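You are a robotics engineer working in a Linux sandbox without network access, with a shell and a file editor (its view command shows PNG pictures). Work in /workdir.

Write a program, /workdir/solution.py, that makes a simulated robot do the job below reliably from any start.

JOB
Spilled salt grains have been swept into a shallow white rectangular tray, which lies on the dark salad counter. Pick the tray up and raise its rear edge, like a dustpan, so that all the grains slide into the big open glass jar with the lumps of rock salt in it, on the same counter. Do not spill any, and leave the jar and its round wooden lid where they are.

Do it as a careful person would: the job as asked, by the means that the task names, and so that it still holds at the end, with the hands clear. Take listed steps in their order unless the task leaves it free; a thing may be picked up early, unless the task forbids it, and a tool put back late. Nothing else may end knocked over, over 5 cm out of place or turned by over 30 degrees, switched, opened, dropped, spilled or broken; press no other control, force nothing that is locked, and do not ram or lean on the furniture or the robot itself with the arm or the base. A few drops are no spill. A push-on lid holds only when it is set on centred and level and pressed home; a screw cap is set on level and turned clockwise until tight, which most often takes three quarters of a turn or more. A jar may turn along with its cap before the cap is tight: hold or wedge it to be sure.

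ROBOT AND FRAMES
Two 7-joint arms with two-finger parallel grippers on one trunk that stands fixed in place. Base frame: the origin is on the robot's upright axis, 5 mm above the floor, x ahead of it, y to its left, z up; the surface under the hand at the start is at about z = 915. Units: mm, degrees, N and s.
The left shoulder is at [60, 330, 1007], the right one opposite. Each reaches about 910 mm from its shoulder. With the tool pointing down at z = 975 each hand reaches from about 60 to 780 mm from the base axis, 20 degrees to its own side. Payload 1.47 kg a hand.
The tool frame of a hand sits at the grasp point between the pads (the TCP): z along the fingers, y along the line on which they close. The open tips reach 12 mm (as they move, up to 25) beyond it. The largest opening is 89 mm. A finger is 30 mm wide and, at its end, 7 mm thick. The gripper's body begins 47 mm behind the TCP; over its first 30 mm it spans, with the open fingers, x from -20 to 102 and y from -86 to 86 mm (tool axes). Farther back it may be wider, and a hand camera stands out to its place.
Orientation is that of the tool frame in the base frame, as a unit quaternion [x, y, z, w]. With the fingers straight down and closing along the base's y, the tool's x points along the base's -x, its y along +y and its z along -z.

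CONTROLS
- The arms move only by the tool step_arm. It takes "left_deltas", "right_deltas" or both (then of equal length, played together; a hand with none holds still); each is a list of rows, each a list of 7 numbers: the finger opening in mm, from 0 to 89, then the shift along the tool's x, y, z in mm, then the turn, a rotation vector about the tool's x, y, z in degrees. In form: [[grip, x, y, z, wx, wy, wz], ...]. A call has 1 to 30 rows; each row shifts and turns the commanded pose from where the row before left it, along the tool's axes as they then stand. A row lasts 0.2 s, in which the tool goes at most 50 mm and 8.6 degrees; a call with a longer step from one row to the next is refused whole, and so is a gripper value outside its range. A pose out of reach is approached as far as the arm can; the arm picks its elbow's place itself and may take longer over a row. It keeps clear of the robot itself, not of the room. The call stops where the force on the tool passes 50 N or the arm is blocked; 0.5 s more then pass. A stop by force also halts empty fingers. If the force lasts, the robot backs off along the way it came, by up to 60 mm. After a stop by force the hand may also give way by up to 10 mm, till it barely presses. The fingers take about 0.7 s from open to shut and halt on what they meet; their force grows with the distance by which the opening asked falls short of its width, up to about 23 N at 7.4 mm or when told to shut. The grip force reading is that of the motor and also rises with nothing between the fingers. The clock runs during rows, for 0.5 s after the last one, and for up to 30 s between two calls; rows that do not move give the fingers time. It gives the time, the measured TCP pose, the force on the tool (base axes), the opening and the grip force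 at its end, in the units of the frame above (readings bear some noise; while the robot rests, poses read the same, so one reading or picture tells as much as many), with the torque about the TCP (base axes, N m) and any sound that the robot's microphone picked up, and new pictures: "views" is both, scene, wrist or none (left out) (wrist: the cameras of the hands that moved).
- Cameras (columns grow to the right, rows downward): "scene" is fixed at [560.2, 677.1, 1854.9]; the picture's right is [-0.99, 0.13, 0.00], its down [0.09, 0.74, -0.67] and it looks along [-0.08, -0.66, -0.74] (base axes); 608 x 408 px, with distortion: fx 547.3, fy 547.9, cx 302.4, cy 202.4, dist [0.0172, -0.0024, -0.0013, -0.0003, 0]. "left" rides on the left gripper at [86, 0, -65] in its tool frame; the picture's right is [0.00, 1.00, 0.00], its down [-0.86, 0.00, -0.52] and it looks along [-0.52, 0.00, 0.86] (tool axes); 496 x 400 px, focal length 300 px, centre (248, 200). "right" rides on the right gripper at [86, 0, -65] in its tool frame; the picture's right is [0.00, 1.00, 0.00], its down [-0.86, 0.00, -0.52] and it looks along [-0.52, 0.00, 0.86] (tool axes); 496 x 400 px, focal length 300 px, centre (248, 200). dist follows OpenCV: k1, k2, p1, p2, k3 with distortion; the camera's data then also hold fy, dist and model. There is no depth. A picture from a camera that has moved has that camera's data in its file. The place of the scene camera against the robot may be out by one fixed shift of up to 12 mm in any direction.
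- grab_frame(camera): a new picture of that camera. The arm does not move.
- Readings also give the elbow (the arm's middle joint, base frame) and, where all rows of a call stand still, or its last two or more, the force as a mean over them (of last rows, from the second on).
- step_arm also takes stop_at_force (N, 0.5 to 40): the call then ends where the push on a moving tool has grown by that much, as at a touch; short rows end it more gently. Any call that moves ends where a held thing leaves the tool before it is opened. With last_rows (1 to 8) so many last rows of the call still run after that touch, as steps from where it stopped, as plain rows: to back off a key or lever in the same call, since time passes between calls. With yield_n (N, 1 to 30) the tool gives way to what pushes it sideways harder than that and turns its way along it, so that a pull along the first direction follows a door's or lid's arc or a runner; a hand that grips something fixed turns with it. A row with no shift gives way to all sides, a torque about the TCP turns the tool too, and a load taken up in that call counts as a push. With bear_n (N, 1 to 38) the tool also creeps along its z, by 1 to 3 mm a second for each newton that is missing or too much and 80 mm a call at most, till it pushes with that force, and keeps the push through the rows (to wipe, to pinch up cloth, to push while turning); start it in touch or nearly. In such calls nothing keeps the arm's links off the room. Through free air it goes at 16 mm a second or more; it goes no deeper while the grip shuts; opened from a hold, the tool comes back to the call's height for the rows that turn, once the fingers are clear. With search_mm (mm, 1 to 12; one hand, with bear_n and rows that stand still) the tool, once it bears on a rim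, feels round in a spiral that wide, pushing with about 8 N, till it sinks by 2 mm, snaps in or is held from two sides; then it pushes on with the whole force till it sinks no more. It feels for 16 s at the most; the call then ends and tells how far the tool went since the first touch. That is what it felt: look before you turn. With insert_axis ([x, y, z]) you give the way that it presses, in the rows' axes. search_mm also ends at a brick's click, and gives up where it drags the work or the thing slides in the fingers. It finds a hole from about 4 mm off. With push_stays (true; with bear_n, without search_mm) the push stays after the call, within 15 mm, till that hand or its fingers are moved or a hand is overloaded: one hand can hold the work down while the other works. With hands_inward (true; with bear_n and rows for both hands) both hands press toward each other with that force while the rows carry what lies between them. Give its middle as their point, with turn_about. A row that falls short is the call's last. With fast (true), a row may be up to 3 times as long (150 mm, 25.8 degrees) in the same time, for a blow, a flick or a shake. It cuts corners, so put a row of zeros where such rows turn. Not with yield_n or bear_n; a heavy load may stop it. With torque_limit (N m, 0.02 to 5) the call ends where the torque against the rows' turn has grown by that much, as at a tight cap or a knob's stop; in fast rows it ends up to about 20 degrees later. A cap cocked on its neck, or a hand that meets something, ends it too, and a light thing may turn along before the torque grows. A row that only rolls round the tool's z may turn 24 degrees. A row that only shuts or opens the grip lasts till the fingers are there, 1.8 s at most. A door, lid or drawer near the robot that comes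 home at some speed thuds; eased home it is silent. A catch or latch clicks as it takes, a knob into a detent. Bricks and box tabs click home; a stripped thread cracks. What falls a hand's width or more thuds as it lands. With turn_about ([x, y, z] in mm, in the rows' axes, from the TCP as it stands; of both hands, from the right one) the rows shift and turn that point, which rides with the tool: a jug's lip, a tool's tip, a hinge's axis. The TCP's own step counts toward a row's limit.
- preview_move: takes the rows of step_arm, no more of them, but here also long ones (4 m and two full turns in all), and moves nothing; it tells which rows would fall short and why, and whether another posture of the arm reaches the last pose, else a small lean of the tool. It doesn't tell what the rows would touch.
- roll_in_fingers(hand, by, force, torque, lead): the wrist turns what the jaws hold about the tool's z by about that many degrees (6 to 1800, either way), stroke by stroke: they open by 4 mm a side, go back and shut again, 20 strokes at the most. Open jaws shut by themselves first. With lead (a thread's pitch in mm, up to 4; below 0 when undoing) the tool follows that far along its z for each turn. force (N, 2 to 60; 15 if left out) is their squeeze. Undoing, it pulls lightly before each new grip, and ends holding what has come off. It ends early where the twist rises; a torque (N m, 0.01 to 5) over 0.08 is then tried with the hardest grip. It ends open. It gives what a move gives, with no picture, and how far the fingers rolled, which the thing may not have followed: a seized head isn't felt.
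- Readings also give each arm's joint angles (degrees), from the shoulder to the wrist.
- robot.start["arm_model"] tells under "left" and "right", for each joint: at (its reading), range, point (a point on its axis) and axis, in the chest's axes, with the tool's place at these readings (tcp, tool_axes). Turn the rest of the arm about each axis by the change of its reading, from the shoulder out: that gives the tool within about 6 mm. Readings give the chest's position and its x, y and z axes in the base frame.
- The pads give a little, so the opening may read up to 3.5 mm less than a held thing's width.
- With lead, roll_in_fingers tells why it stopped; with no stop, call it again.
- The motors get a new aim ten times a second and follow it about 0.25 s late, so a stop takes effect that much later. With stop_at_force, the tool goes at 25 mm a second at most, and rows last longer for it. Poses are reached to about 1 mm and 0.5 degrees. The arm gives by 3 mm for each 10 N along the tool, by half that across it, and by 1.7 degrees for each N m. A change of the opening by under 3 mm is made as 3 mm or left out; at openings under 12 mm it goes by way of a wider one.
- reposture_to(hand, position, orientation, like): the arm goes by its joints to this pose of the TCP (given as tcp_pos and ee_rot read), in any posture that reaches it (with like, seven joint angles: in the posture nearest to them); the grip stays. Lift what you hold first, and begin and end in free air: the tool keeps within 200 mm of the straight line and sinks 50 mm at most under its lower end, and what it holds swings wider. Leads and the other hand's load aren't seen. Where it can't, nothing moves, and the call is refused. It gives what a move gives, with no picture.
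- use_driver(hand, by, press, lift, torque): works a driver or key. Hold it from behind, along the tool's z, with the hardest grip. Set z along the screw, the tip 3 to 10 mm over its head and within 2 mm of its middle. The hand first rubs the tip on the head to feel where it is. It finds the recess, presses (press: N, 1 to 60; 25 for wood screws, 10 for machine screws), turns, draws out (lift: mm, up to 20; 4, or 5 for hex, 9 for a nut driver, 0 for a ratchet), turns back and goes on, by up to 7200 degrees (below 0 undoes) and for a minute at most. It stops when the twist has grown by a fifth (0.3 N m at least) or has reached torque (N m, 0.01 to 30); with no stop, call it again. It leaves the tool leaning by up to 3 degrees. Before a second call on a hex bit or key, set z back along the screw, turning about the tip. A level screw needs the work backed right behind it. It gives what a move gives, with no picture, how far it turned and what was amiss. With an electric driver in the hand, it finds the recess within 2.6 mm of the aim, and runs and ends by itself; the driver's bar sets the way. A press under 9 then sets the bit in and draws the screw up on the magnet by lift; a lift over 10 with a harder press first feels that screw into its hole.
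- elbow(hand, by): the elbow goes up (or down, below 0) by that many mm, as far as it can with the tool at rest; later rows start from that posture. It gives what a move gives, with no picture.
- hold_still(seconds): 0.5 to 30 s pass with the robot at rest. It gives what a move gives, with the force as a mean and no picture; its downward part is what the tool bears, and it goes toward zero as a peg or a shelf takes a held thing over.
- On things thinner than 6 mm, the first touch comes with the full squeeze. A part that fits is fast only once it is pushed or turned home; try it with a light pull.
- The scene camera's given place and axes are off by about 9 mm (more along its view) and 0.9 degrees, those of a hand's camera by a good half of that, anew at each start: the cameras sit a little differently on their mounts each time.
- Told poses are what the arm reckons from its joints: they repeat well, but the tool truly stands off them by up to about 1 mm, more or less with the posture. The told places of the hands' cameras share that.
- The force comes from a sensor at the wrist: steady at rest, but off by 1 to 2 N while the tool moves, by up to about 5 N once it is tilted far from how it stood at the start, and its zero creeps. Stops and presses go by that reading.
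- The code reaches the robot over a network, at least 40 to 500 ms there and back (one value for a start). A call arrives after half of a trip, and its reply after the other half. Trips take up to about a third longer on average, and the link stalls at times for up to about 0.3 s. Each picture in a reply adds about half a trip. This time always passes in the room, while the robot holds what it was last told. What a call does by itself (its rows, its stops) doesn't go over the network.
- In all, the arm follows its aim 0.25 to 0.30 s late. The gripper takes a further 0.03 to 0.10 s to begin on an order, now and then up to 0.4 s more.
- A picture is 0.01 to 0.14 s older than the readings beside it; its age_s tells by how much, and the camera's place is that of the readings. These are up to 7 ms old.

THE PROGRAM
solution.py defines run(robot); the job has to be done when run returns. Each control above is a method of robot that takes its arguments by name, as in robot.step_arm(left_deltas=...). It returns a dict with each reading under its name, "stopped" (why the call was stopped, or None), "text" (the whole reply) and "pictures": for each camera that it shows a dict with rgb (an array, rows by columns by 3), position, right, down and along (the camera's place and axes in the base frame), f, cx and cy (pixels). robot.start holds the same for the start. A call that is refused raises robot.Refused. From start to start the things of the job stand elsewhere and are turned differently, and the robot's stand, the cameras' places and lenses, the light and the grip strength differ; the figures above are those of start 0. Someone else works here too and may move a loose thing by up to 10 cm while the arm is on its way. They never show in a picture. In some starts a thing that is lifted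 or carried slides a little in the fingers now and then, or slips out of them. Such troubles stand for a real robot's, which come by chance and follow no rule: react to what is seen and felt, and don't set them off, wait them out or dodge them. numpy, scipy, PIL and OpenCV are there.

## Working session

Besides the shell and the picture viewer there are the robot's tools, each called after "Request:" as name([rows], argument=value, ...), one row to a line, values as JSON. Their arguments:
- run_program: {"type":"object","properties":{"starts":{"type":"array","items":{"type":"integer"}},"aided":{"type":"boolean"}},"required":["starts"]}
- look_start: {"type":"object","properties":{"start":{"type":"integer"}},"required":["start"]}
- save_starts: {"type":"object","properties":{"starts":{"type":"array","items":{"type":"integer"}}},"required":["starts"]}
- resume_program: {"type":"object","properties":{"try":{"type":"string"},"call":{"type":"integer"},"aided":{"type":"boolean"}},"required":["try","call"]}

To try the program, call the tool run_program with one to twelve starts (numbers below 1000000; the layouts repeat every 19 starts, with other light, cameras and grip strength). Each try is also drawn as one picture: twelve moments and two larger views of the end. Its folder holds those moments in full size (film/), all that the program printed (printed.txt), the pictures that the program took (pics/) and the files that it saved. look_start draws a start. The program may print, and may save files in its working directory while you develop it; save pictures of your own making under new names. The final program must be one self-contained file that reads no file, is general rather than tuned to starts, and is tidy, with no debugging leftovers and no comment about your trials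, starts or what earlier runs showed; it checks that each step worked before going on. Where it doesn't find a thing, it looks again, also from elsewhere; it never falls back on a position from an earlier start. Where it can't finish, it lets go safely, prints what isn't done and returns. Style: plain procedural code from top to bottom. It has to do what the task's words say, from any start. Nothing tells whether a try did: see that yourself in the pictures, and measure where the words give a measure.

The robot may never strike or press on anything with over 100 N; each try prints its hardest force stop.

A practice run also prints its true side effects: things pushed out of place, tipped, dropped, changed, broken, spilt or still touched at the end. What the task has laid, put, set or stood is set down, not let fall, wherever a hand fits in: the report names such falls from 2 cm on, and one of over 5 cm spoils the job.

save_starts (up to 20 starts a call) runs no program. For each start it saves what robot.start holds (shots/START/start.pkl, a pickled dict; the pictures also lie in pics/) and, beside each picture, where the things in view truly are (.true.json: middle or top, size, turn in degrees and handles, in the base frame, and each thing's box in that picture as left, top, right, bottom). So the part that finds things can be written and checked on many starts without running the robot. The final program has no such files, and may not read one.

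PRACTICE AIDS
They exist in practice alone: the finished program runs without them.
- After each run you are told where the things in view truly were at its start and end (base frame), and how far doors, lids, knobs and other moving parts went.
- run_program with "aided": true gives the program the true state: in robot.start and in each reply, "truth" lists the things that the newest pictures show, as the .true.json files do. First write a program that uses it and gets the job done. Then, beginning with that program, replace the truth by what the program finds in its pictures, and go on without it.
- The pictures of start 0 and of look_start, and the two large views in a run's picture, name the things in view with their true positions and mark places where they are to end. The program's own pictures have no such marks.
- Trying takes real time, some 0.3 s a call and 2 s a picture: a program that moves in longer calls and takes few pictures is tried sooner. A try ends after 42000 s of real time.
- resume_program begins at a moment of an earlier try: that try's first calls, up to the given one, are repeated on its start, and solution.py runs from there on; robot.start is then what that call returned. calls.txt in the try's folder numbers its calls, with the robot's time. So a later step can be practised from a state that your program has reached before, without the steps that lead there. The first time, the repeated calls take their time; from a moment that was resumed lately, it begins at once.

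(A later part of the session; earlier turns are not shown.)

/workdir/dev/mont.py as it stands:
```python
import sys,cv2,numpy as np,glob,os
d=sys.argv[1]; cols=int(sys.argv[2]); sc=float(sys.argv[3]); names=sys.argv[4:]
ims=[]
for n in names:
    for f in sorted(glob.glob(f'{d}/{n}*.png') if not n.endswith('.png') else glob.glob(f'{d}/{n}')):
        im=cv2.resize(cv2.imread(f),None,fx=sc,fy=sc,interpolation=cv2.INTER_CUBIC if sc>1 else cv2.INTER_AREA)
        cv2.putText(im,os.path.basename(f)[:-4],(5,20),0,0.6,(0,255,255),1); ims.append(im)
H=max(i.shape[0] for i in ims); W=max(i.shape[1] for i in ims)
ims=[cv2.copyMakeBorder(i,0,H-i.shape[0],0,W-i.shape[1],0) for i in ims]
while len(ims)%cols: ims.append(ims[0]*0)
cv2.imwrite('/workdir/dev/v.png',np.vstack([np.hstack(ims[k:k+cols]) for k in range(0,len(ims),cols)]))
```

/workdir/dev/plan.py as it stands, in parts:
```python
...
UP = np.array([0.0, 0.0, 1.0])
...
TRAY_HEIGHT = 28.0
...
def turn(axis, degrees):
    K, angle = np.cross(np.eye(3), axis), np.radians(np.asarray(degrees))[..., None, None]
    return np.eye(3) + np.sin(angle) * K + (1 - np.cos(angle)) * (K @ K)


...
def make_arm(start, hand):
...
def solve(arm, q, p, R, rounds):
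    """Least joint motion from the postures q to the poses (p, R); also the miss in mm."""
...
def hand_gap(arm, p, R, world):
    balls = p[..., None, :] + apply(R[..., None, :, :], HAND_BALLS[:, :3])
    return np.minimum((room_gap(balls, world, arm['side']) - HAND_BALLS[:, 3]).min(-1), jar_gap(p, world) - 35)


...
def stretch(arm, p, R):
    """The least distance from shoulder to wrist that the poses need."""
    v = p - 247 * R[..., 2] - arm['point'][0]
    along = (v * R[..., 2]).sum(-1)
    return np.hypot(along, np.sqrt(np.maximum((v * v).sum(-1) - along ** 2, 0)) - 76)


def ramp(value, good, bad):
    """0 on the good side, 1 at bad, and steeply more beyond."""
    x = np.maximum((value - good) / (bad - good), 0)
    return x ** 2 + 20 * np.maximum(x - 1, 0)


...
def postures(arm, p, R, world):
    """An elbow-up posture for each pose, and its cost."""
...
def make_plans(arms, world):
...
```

View /workdir/runs/007_start12/film.png

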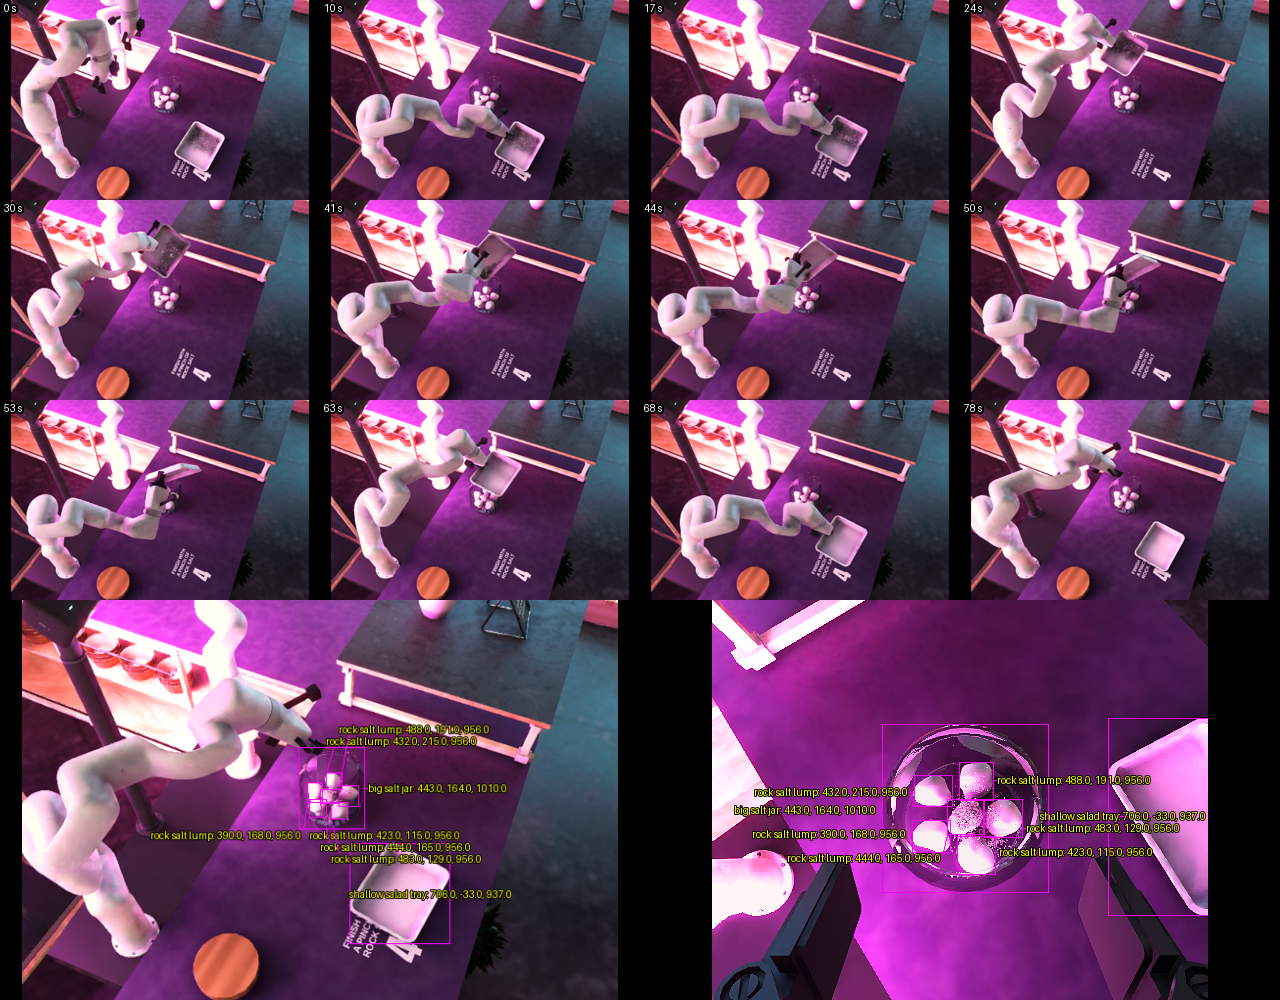

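View /workdir/dev/v2.png

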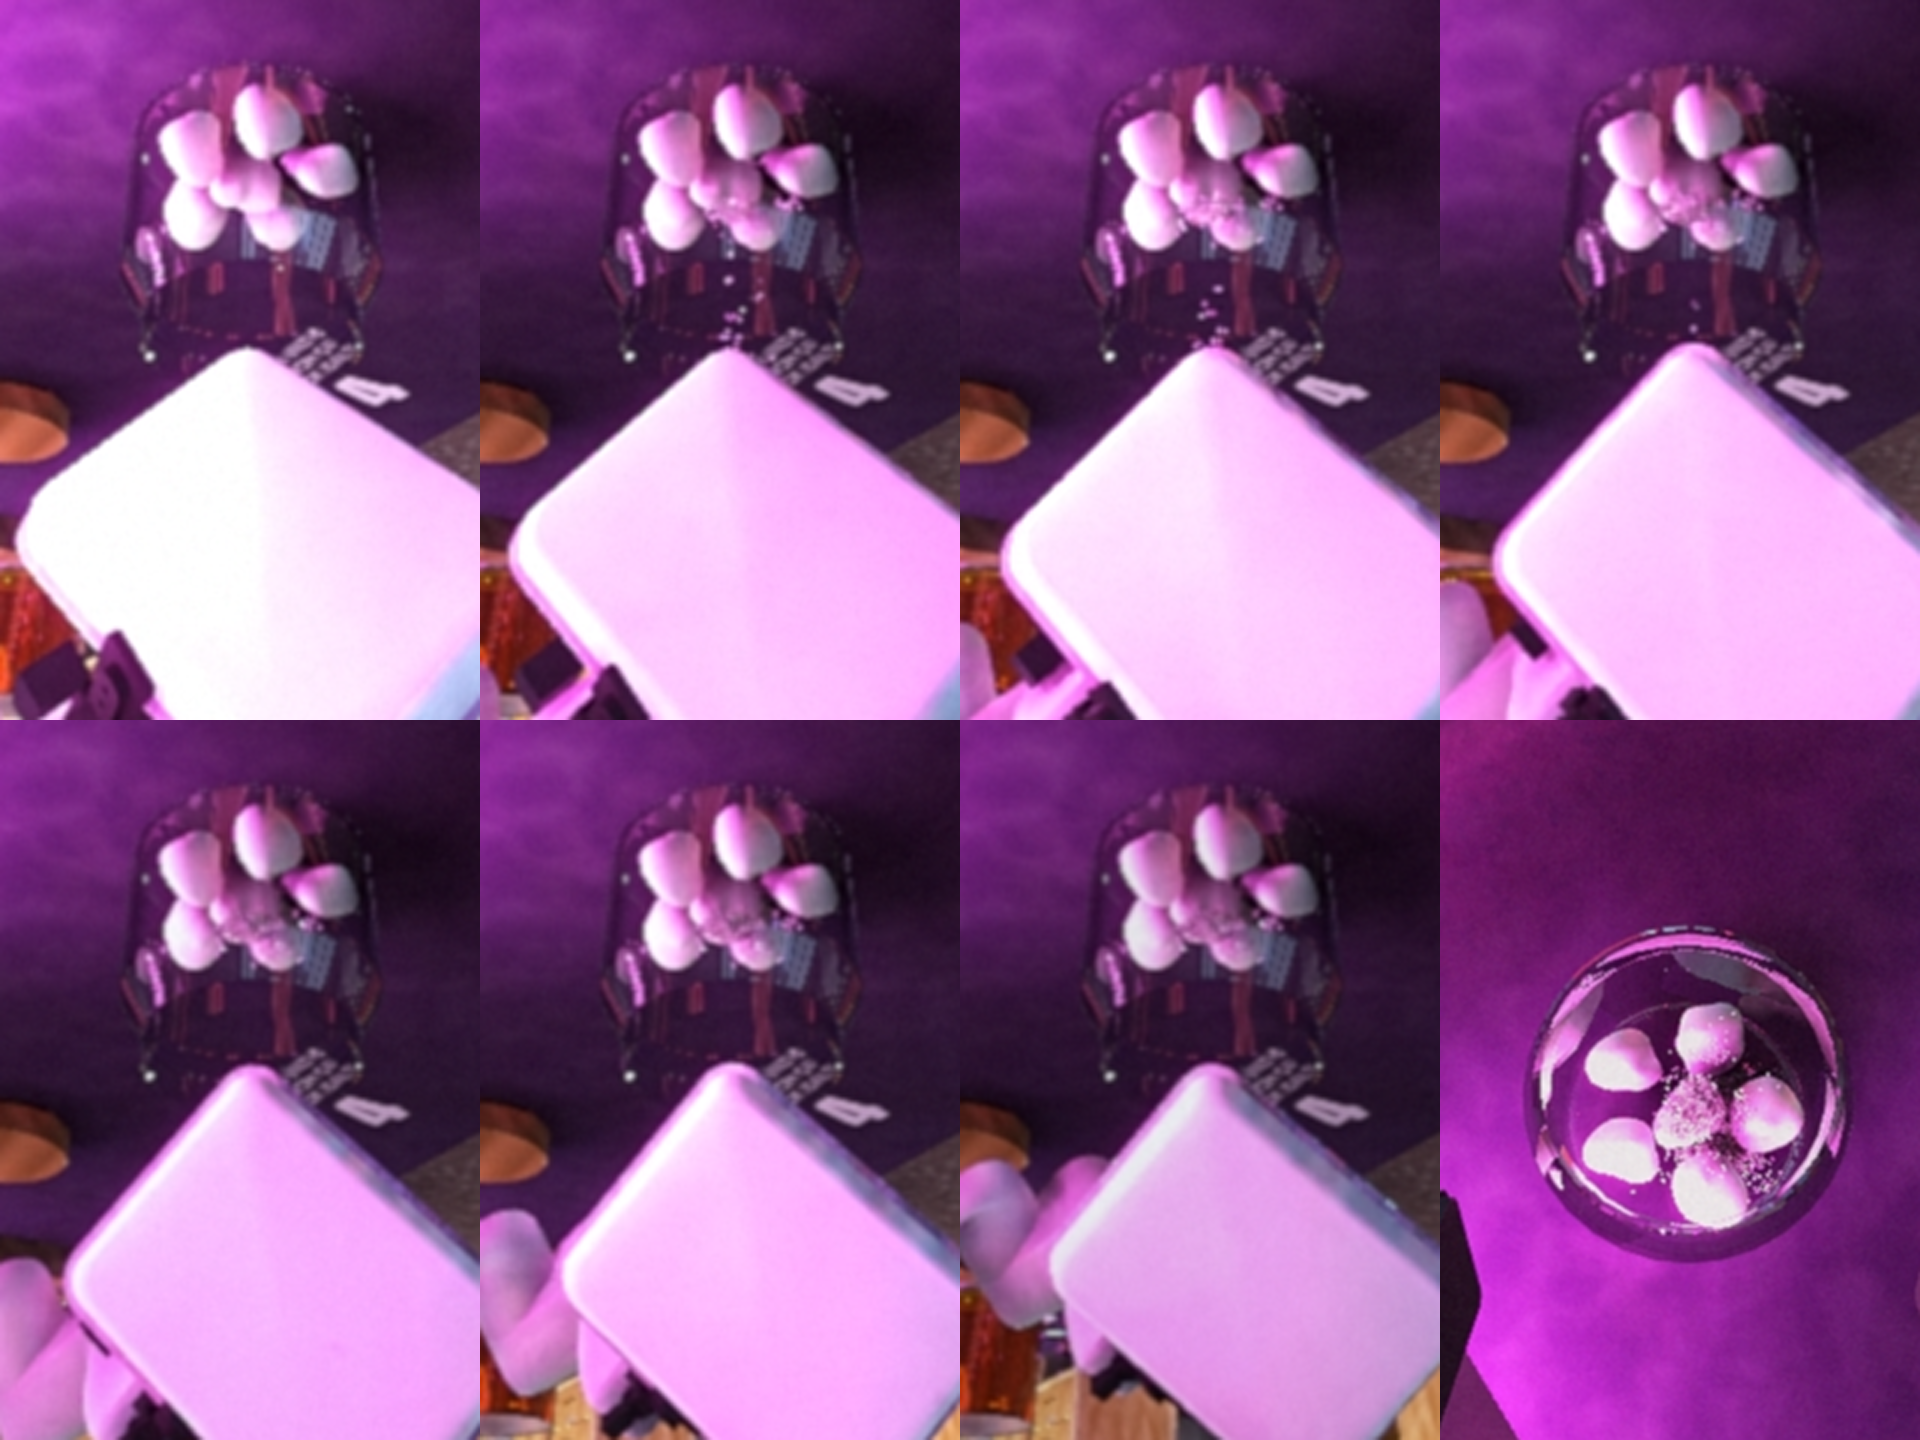

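```bash
cd /workdir; python3 dev/mont.py runs/007_start12/pics 3 1.3 010_right 018_right 020_right 022_right 024_right 026_right 028_right 036_right 039_right
```

```text
(no output)
```

View /workdir/dev/v.png

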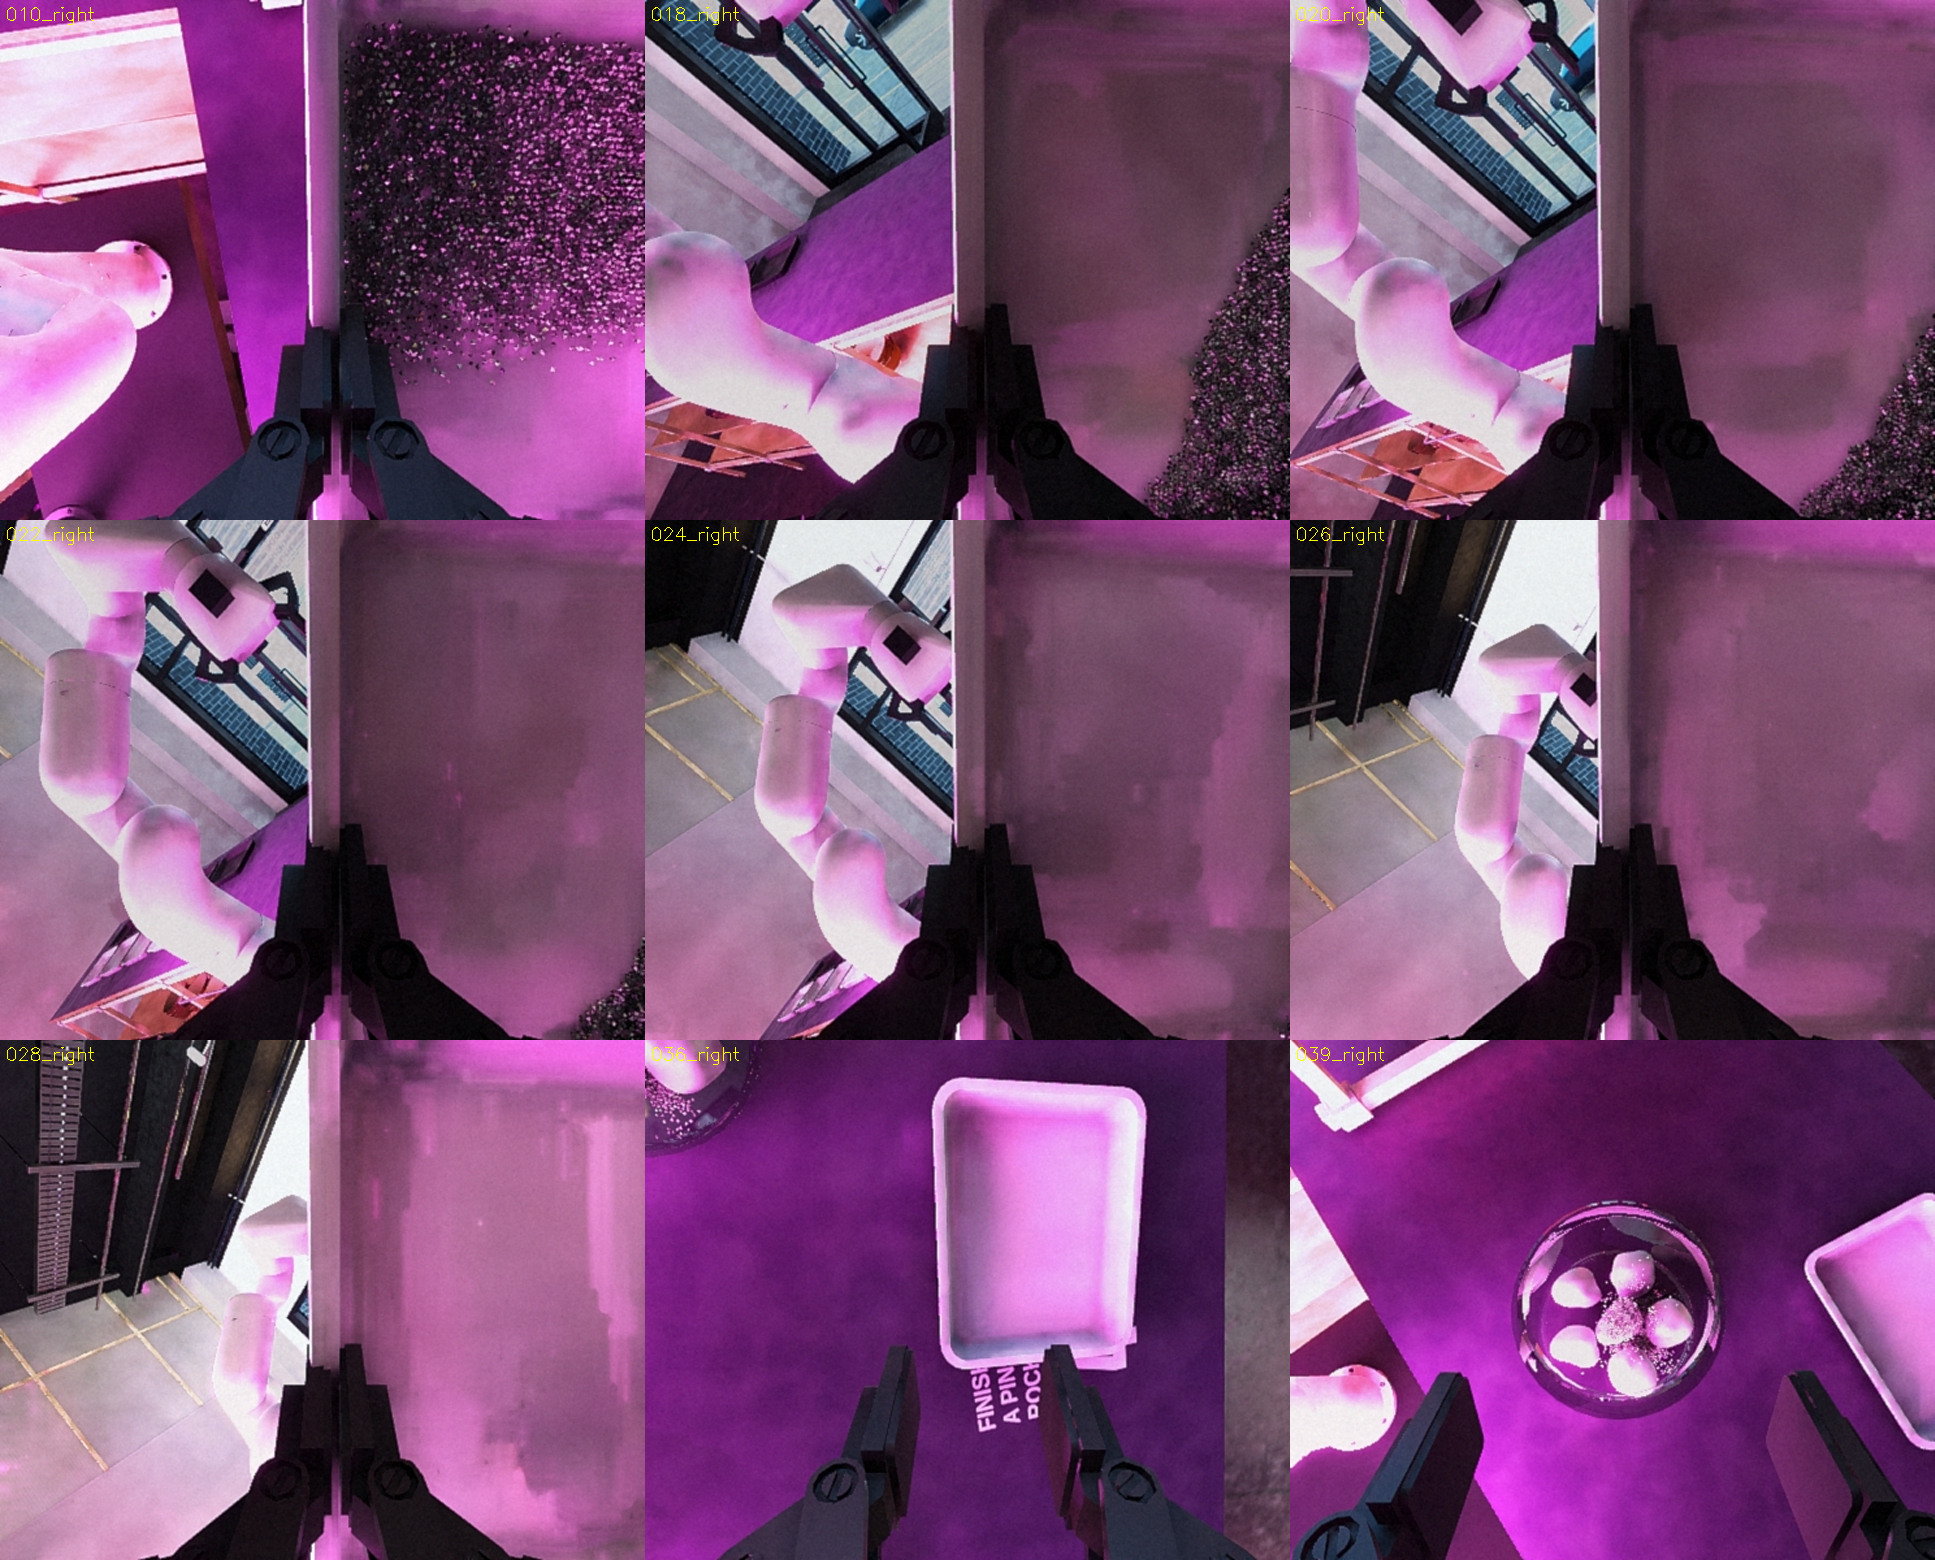

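```bash
cd /workdir; cat > dev/exp2.py <<'EOF'

import pickle
CAM = np.array([86., 0, -65])
CAM_AXES = np.array([[0, 1, 0], [-0.855, 0, -0.518], [-0.518, 0, 0.855]]).T

def pose(r, hand):
    return np.array(r[hand+'_tcp_pos'], float), Rot.from_quat(r[hand+'_ee_rot']).as_matrix()

def rows_along(p, R, path, grip, mm, deg):
    rows = []
    for p1, R1 in path:
        w = Rot.from_matrix(R.T @ R1).as_rotvec()
        n = int(max(1, np.ceil(np.linalg.norm(p1-p)/mm), np.ceil(np.degrees(np.linalg.norm(w))/deg)))
        for i in range(n):
            Ri = R @ Rot.from_rotvec(w*i/n).as_matrix()
            rows.append([float(v) for v in [grip, *(Ri.T @ (p1-p)/n), *np.degrees(w/n)]])
        p, R = p1, R1
    return rows

def go(robot, r, hand, path, grip, mm=30, deg=6, **kw):
    rows = rows_along(*pose(r, hand), path, grip, mm, deg)
    for k in range(0, len(rows), 30):
        r = robot.step_arm(**{hand+'_deltas': rows[k:k+30]}, **kw)
        if r['stopped']:
            print('stopped', r['stopped'][:150]); break
    p, R = pose(r, hand)
    if np.linalg.norm(p-path[-1][0]) > 3 and not r['stopped']:
        print('err', np.round(p-path[-1][0],1), r[hand+'_joint angles'], [l for l in r['text'].split('\n') if 'reach' in l])
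    extra = [k for k in r if not k.startswith(('left', 'right', 'chest')) and k not in ('stopped', 'text', 'time_s', 'truth', 'pictures')]
    if extra: print({k: r[k] for k in extra})
    return r

def thing(r, name):
    t = [t for t in r['truth'] if name in t['name']]
    return t[0] if t else None

def aim(p, target, outward):
    """Tool axes at p that turn the camera to the target; the camera lies on the side of 'outward'."""
    R = np.eye(3) * 0
    for _ in range(4):
        along = target - p - R @ CAM
        along /= np.linalg.norm(along)
        right = np.cross(along, outward)
        right /= np.linalg.norm(right)
        R = np.stack([right, np.cross(along, right), along], 1) @ CAM_AXES.T
        if R[:, 0] @ outward < 0:
            R = np.stack([-right, np.cross(along, -right), along], 1) @ CAM_AXES.T
    return R

def travel(robot, arm, p, R, q):
    return robot.reposture_to(hand=arm['hand'], position=[float(v) for v in p], orientation=[float(v) for v in Rot.from_matrix(R).as_quat()], like=[float(v) for v in np.degrees(q)])

def look_at(robot, arm, target, world):
    out = np.append(target[:2] - arm['point'][0, :2], 0); far = np.linalg.norm(out); out /= far
    ps = np.array([target - out*b + UP*(world['counter']+h-target[2]) for b in range(40, 400, 30) for h in (290, 340)])
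    Rs = np.array([aim(p, target, out + UP) for p in ps])
    q, c = postures(arm, ps, Rs, world)
    c += np.linalg.norm(ps - target, axis=1)/200 + ramp(hand_gap(arm, ps, Rs, world), 40, 5)
    k = np.argmin(c)
    print('look', ps[k].round(), c[k].round(2), np.degrees(q[k]).round())
    return travel(robot, arm, ps[k], Rs[k], q[k])

def run(robot):
    r = robot.start
    pics = []
    def snap(tag, *cams):
        for cam in cams:
            f = robot.grab_frame(camera=cam)
            pics.append((tag, cam, f['pictures'][cam], f['truth'], r))
        return f
    def world_of(f):
        tray = thing(f, 'tray'); jar = thing(f, 'big salt jar')
        return dict(tray=np.array(tray['centre'][:2]), yaw=tray['yaw'], counter=tray['foot_top_z'][0], jar=np.array(jar['centre'][:2]), heap=-1, side=430)
    world = world_of(r)
    arms = {h: make_arm(r, h) for h in ('left', 'right')}
    plan = make_plans(arms.values(), world)[0]
    arm = plan['arm']
    hand = arm['hand']; other = 'left' if hand == 'right' else 'right'
    sgn = arms[other]['side']
    J = np.append(world['jar'], world['counter']+35)
    p = np.array([260, sgn*530, 1340.])
    R = aim(p, J + 60*UP, p - np.append(J[:2], 1340))
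    q, c = postures(arms[other], p[None], R[None], world)
    print('park', c, np.degrees(q).round())
    r = travel(robot, arms[other], p, R, q[0])
    r = look_at(robot, arm, J, world)
    snap('jar', hand, other)
    r = look_at(robot, arm, np.append(world['tray'], world['counter']+28), world)
    snap('tray', hand)
    for attempt in range(3):
        g, route = plan['grasp'], plan['route']
        print('plan', round(plan['cost'],2), hand, g['out'], g['place'], g['slant'], route['corner'], route['swing'])
        Z = turn(UP, world['yaw']); centre = np.append(world['tray'], world['counter']+TRAY_HEIGHT)
        gp, gR = centre + Z @ g['p'], Z @ g['R']
        near = gp - 50*gR[:, 2]
        hover = gp - 120*gR[:, 2] + 50*UP
        high = hover.copy(); high[2] = world['counter']+290
        for x in (hover, high):
            while stretch(arm, x, gR) > 625:
                v = arm['point'][0, :2] - x[:2]; x[:2] += 5*v/np.linalg.norm(v)
        q = plan['q'][None]
        for x in (near, hover, (hover+high)/2, high):
            q = solve(arm, q, x[None], gR[None], 6)[0]
        r = travel(robot, arm, high, gR, q[0])
        r = go(robot, r, hand, [(hover, gR)], 40)
        f = snap('hover', hand, 'scene')
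        w2 = world_of(f)
        if max(np.linalg.norm(w2[k]-world[k]) for k in ('tray', 'jar')) < 3:
            r = go(robot, r, hand, [(near, gR), (gp - 10*gR[:, 2], gR)], 40, mm=20)
            w2 = world_of(r)
            if max(np.linalg.norm(w2[k]-world[k]) for k in ('tray', 'jar')) < 3:
                break
        print('MOVED', r['time_s'], world, w2)
        world = w2
        r = go(robot, r, hand, [(near, gR), (hover, gR), (high, gR)] if pose(r, hand)[0][2] < near[2] else [(high, gR)], 40)
        plan = make_plans([arm], world)[0]
    r = go(robot, r, hand, [(gp + 10*gR[:, 2], gR)], 40, mm=2, stop_at_force=4)
    print('touch', (gR.T @ (pose(r, hand)[0]-gp)).round(1), r[hand+'_wrist_force'], np.degrees(plan['q']).round(), r[hand+'_joint angles'])
    r = go(robot, r, hand, [(gp, gR)], 40, mm=5)
    snap('open', hand)
    r = robot.step_arm(**{hand+'_deltas': [[0, 0, 0, 0, 0, 0, 0]]*3})
    snap('shut', hand)
    def log(tag):
        p, R = pose(r, hand); Rt = R @ g['R'].T
        t = thing(r, 'tray'); j = thing(r, 'big salt')
        if t is None: print(tag, 'no truth'); return
        e = np.array(t['centre']) - (p + Rt @ (np.array([0, 0, -14]) - g['p']))
        print(tag, r['time_s'], 'e', (Rt.T @ e).round(0), 'tilt', t['tilt'], round(np.degrees(np.arccos(Rt[2, 2])), 1), 'yaw', round((t['yaw']-np.degrees(np.arctan2(Rt[1, 0], Rt[0, 0]))+180) % 360-180, 1), 'w', r[hand+'_grip_width'], r[hand+'_grip_force'], r[hand+'_wrist_force'], j and j['centre'])
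    snap('shut', 'scene')
    log('shut')
    path = [(c + R @ g['p'], R @ g['R']) for c, R in zip(route['c'], route['R'])]
    r = go(robot, r, hand, path[:1], 0, mm=10)
    log('lift')
    snap('lift', hand, 'scene')
    for k in (1, 5, 9):
        r = go(robot, r, hand, path[k:k+4], 0, mm=20, deg=4)
        log('carry')
    snap('over', hand, other, 'scene')
    for k in (13, 16, 18, 20):
        r = go(robot, r, hand, path[k:k+(3 if k in (13, 20) else 2)], 0, deg=2 if k == 13 else 1)
        log('pour')
        if k == 16: snap('pour', hand, other, 'scene')
    r = go(robot, r, hand, path[:11:-1], 0)
    log('back')
    r = go(robot, r, hand, path[12::-1], 0)
    log('back')
    r = go(robot, r, hand, [(gp+8*UP, gR)], 0, mm=15)
    r = go(robot, r, hand, [(gp-5*UP, gR)], 0, mm=2, stop_at_force=4)
    log('down')
    r = robot.step_arm(**{hand+'_deltas': [[40, 0, 0, 0, 0, 0, 0]]*3})
    r = go(robot, r, hand, [(near, gR), (hover, gR)], 40)
    snap('end', hand)
    r = go(robot, r, hand, [(high, gR)], 89)
    r = look_at(robot, arm, np.append(world['jar'], world['counter']+35), world)
    snap('endjar', hand)
    pickle.dump([(a, b, c, d, {k: v for k, v in e.items() if k != 'pictures'}) for a, b, c, d, e in pics], open('pics.pkl', 'wb'))
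EOF
cat dev/plan.py dev/exp2.py > solution.py
```

```text
(no output)
```

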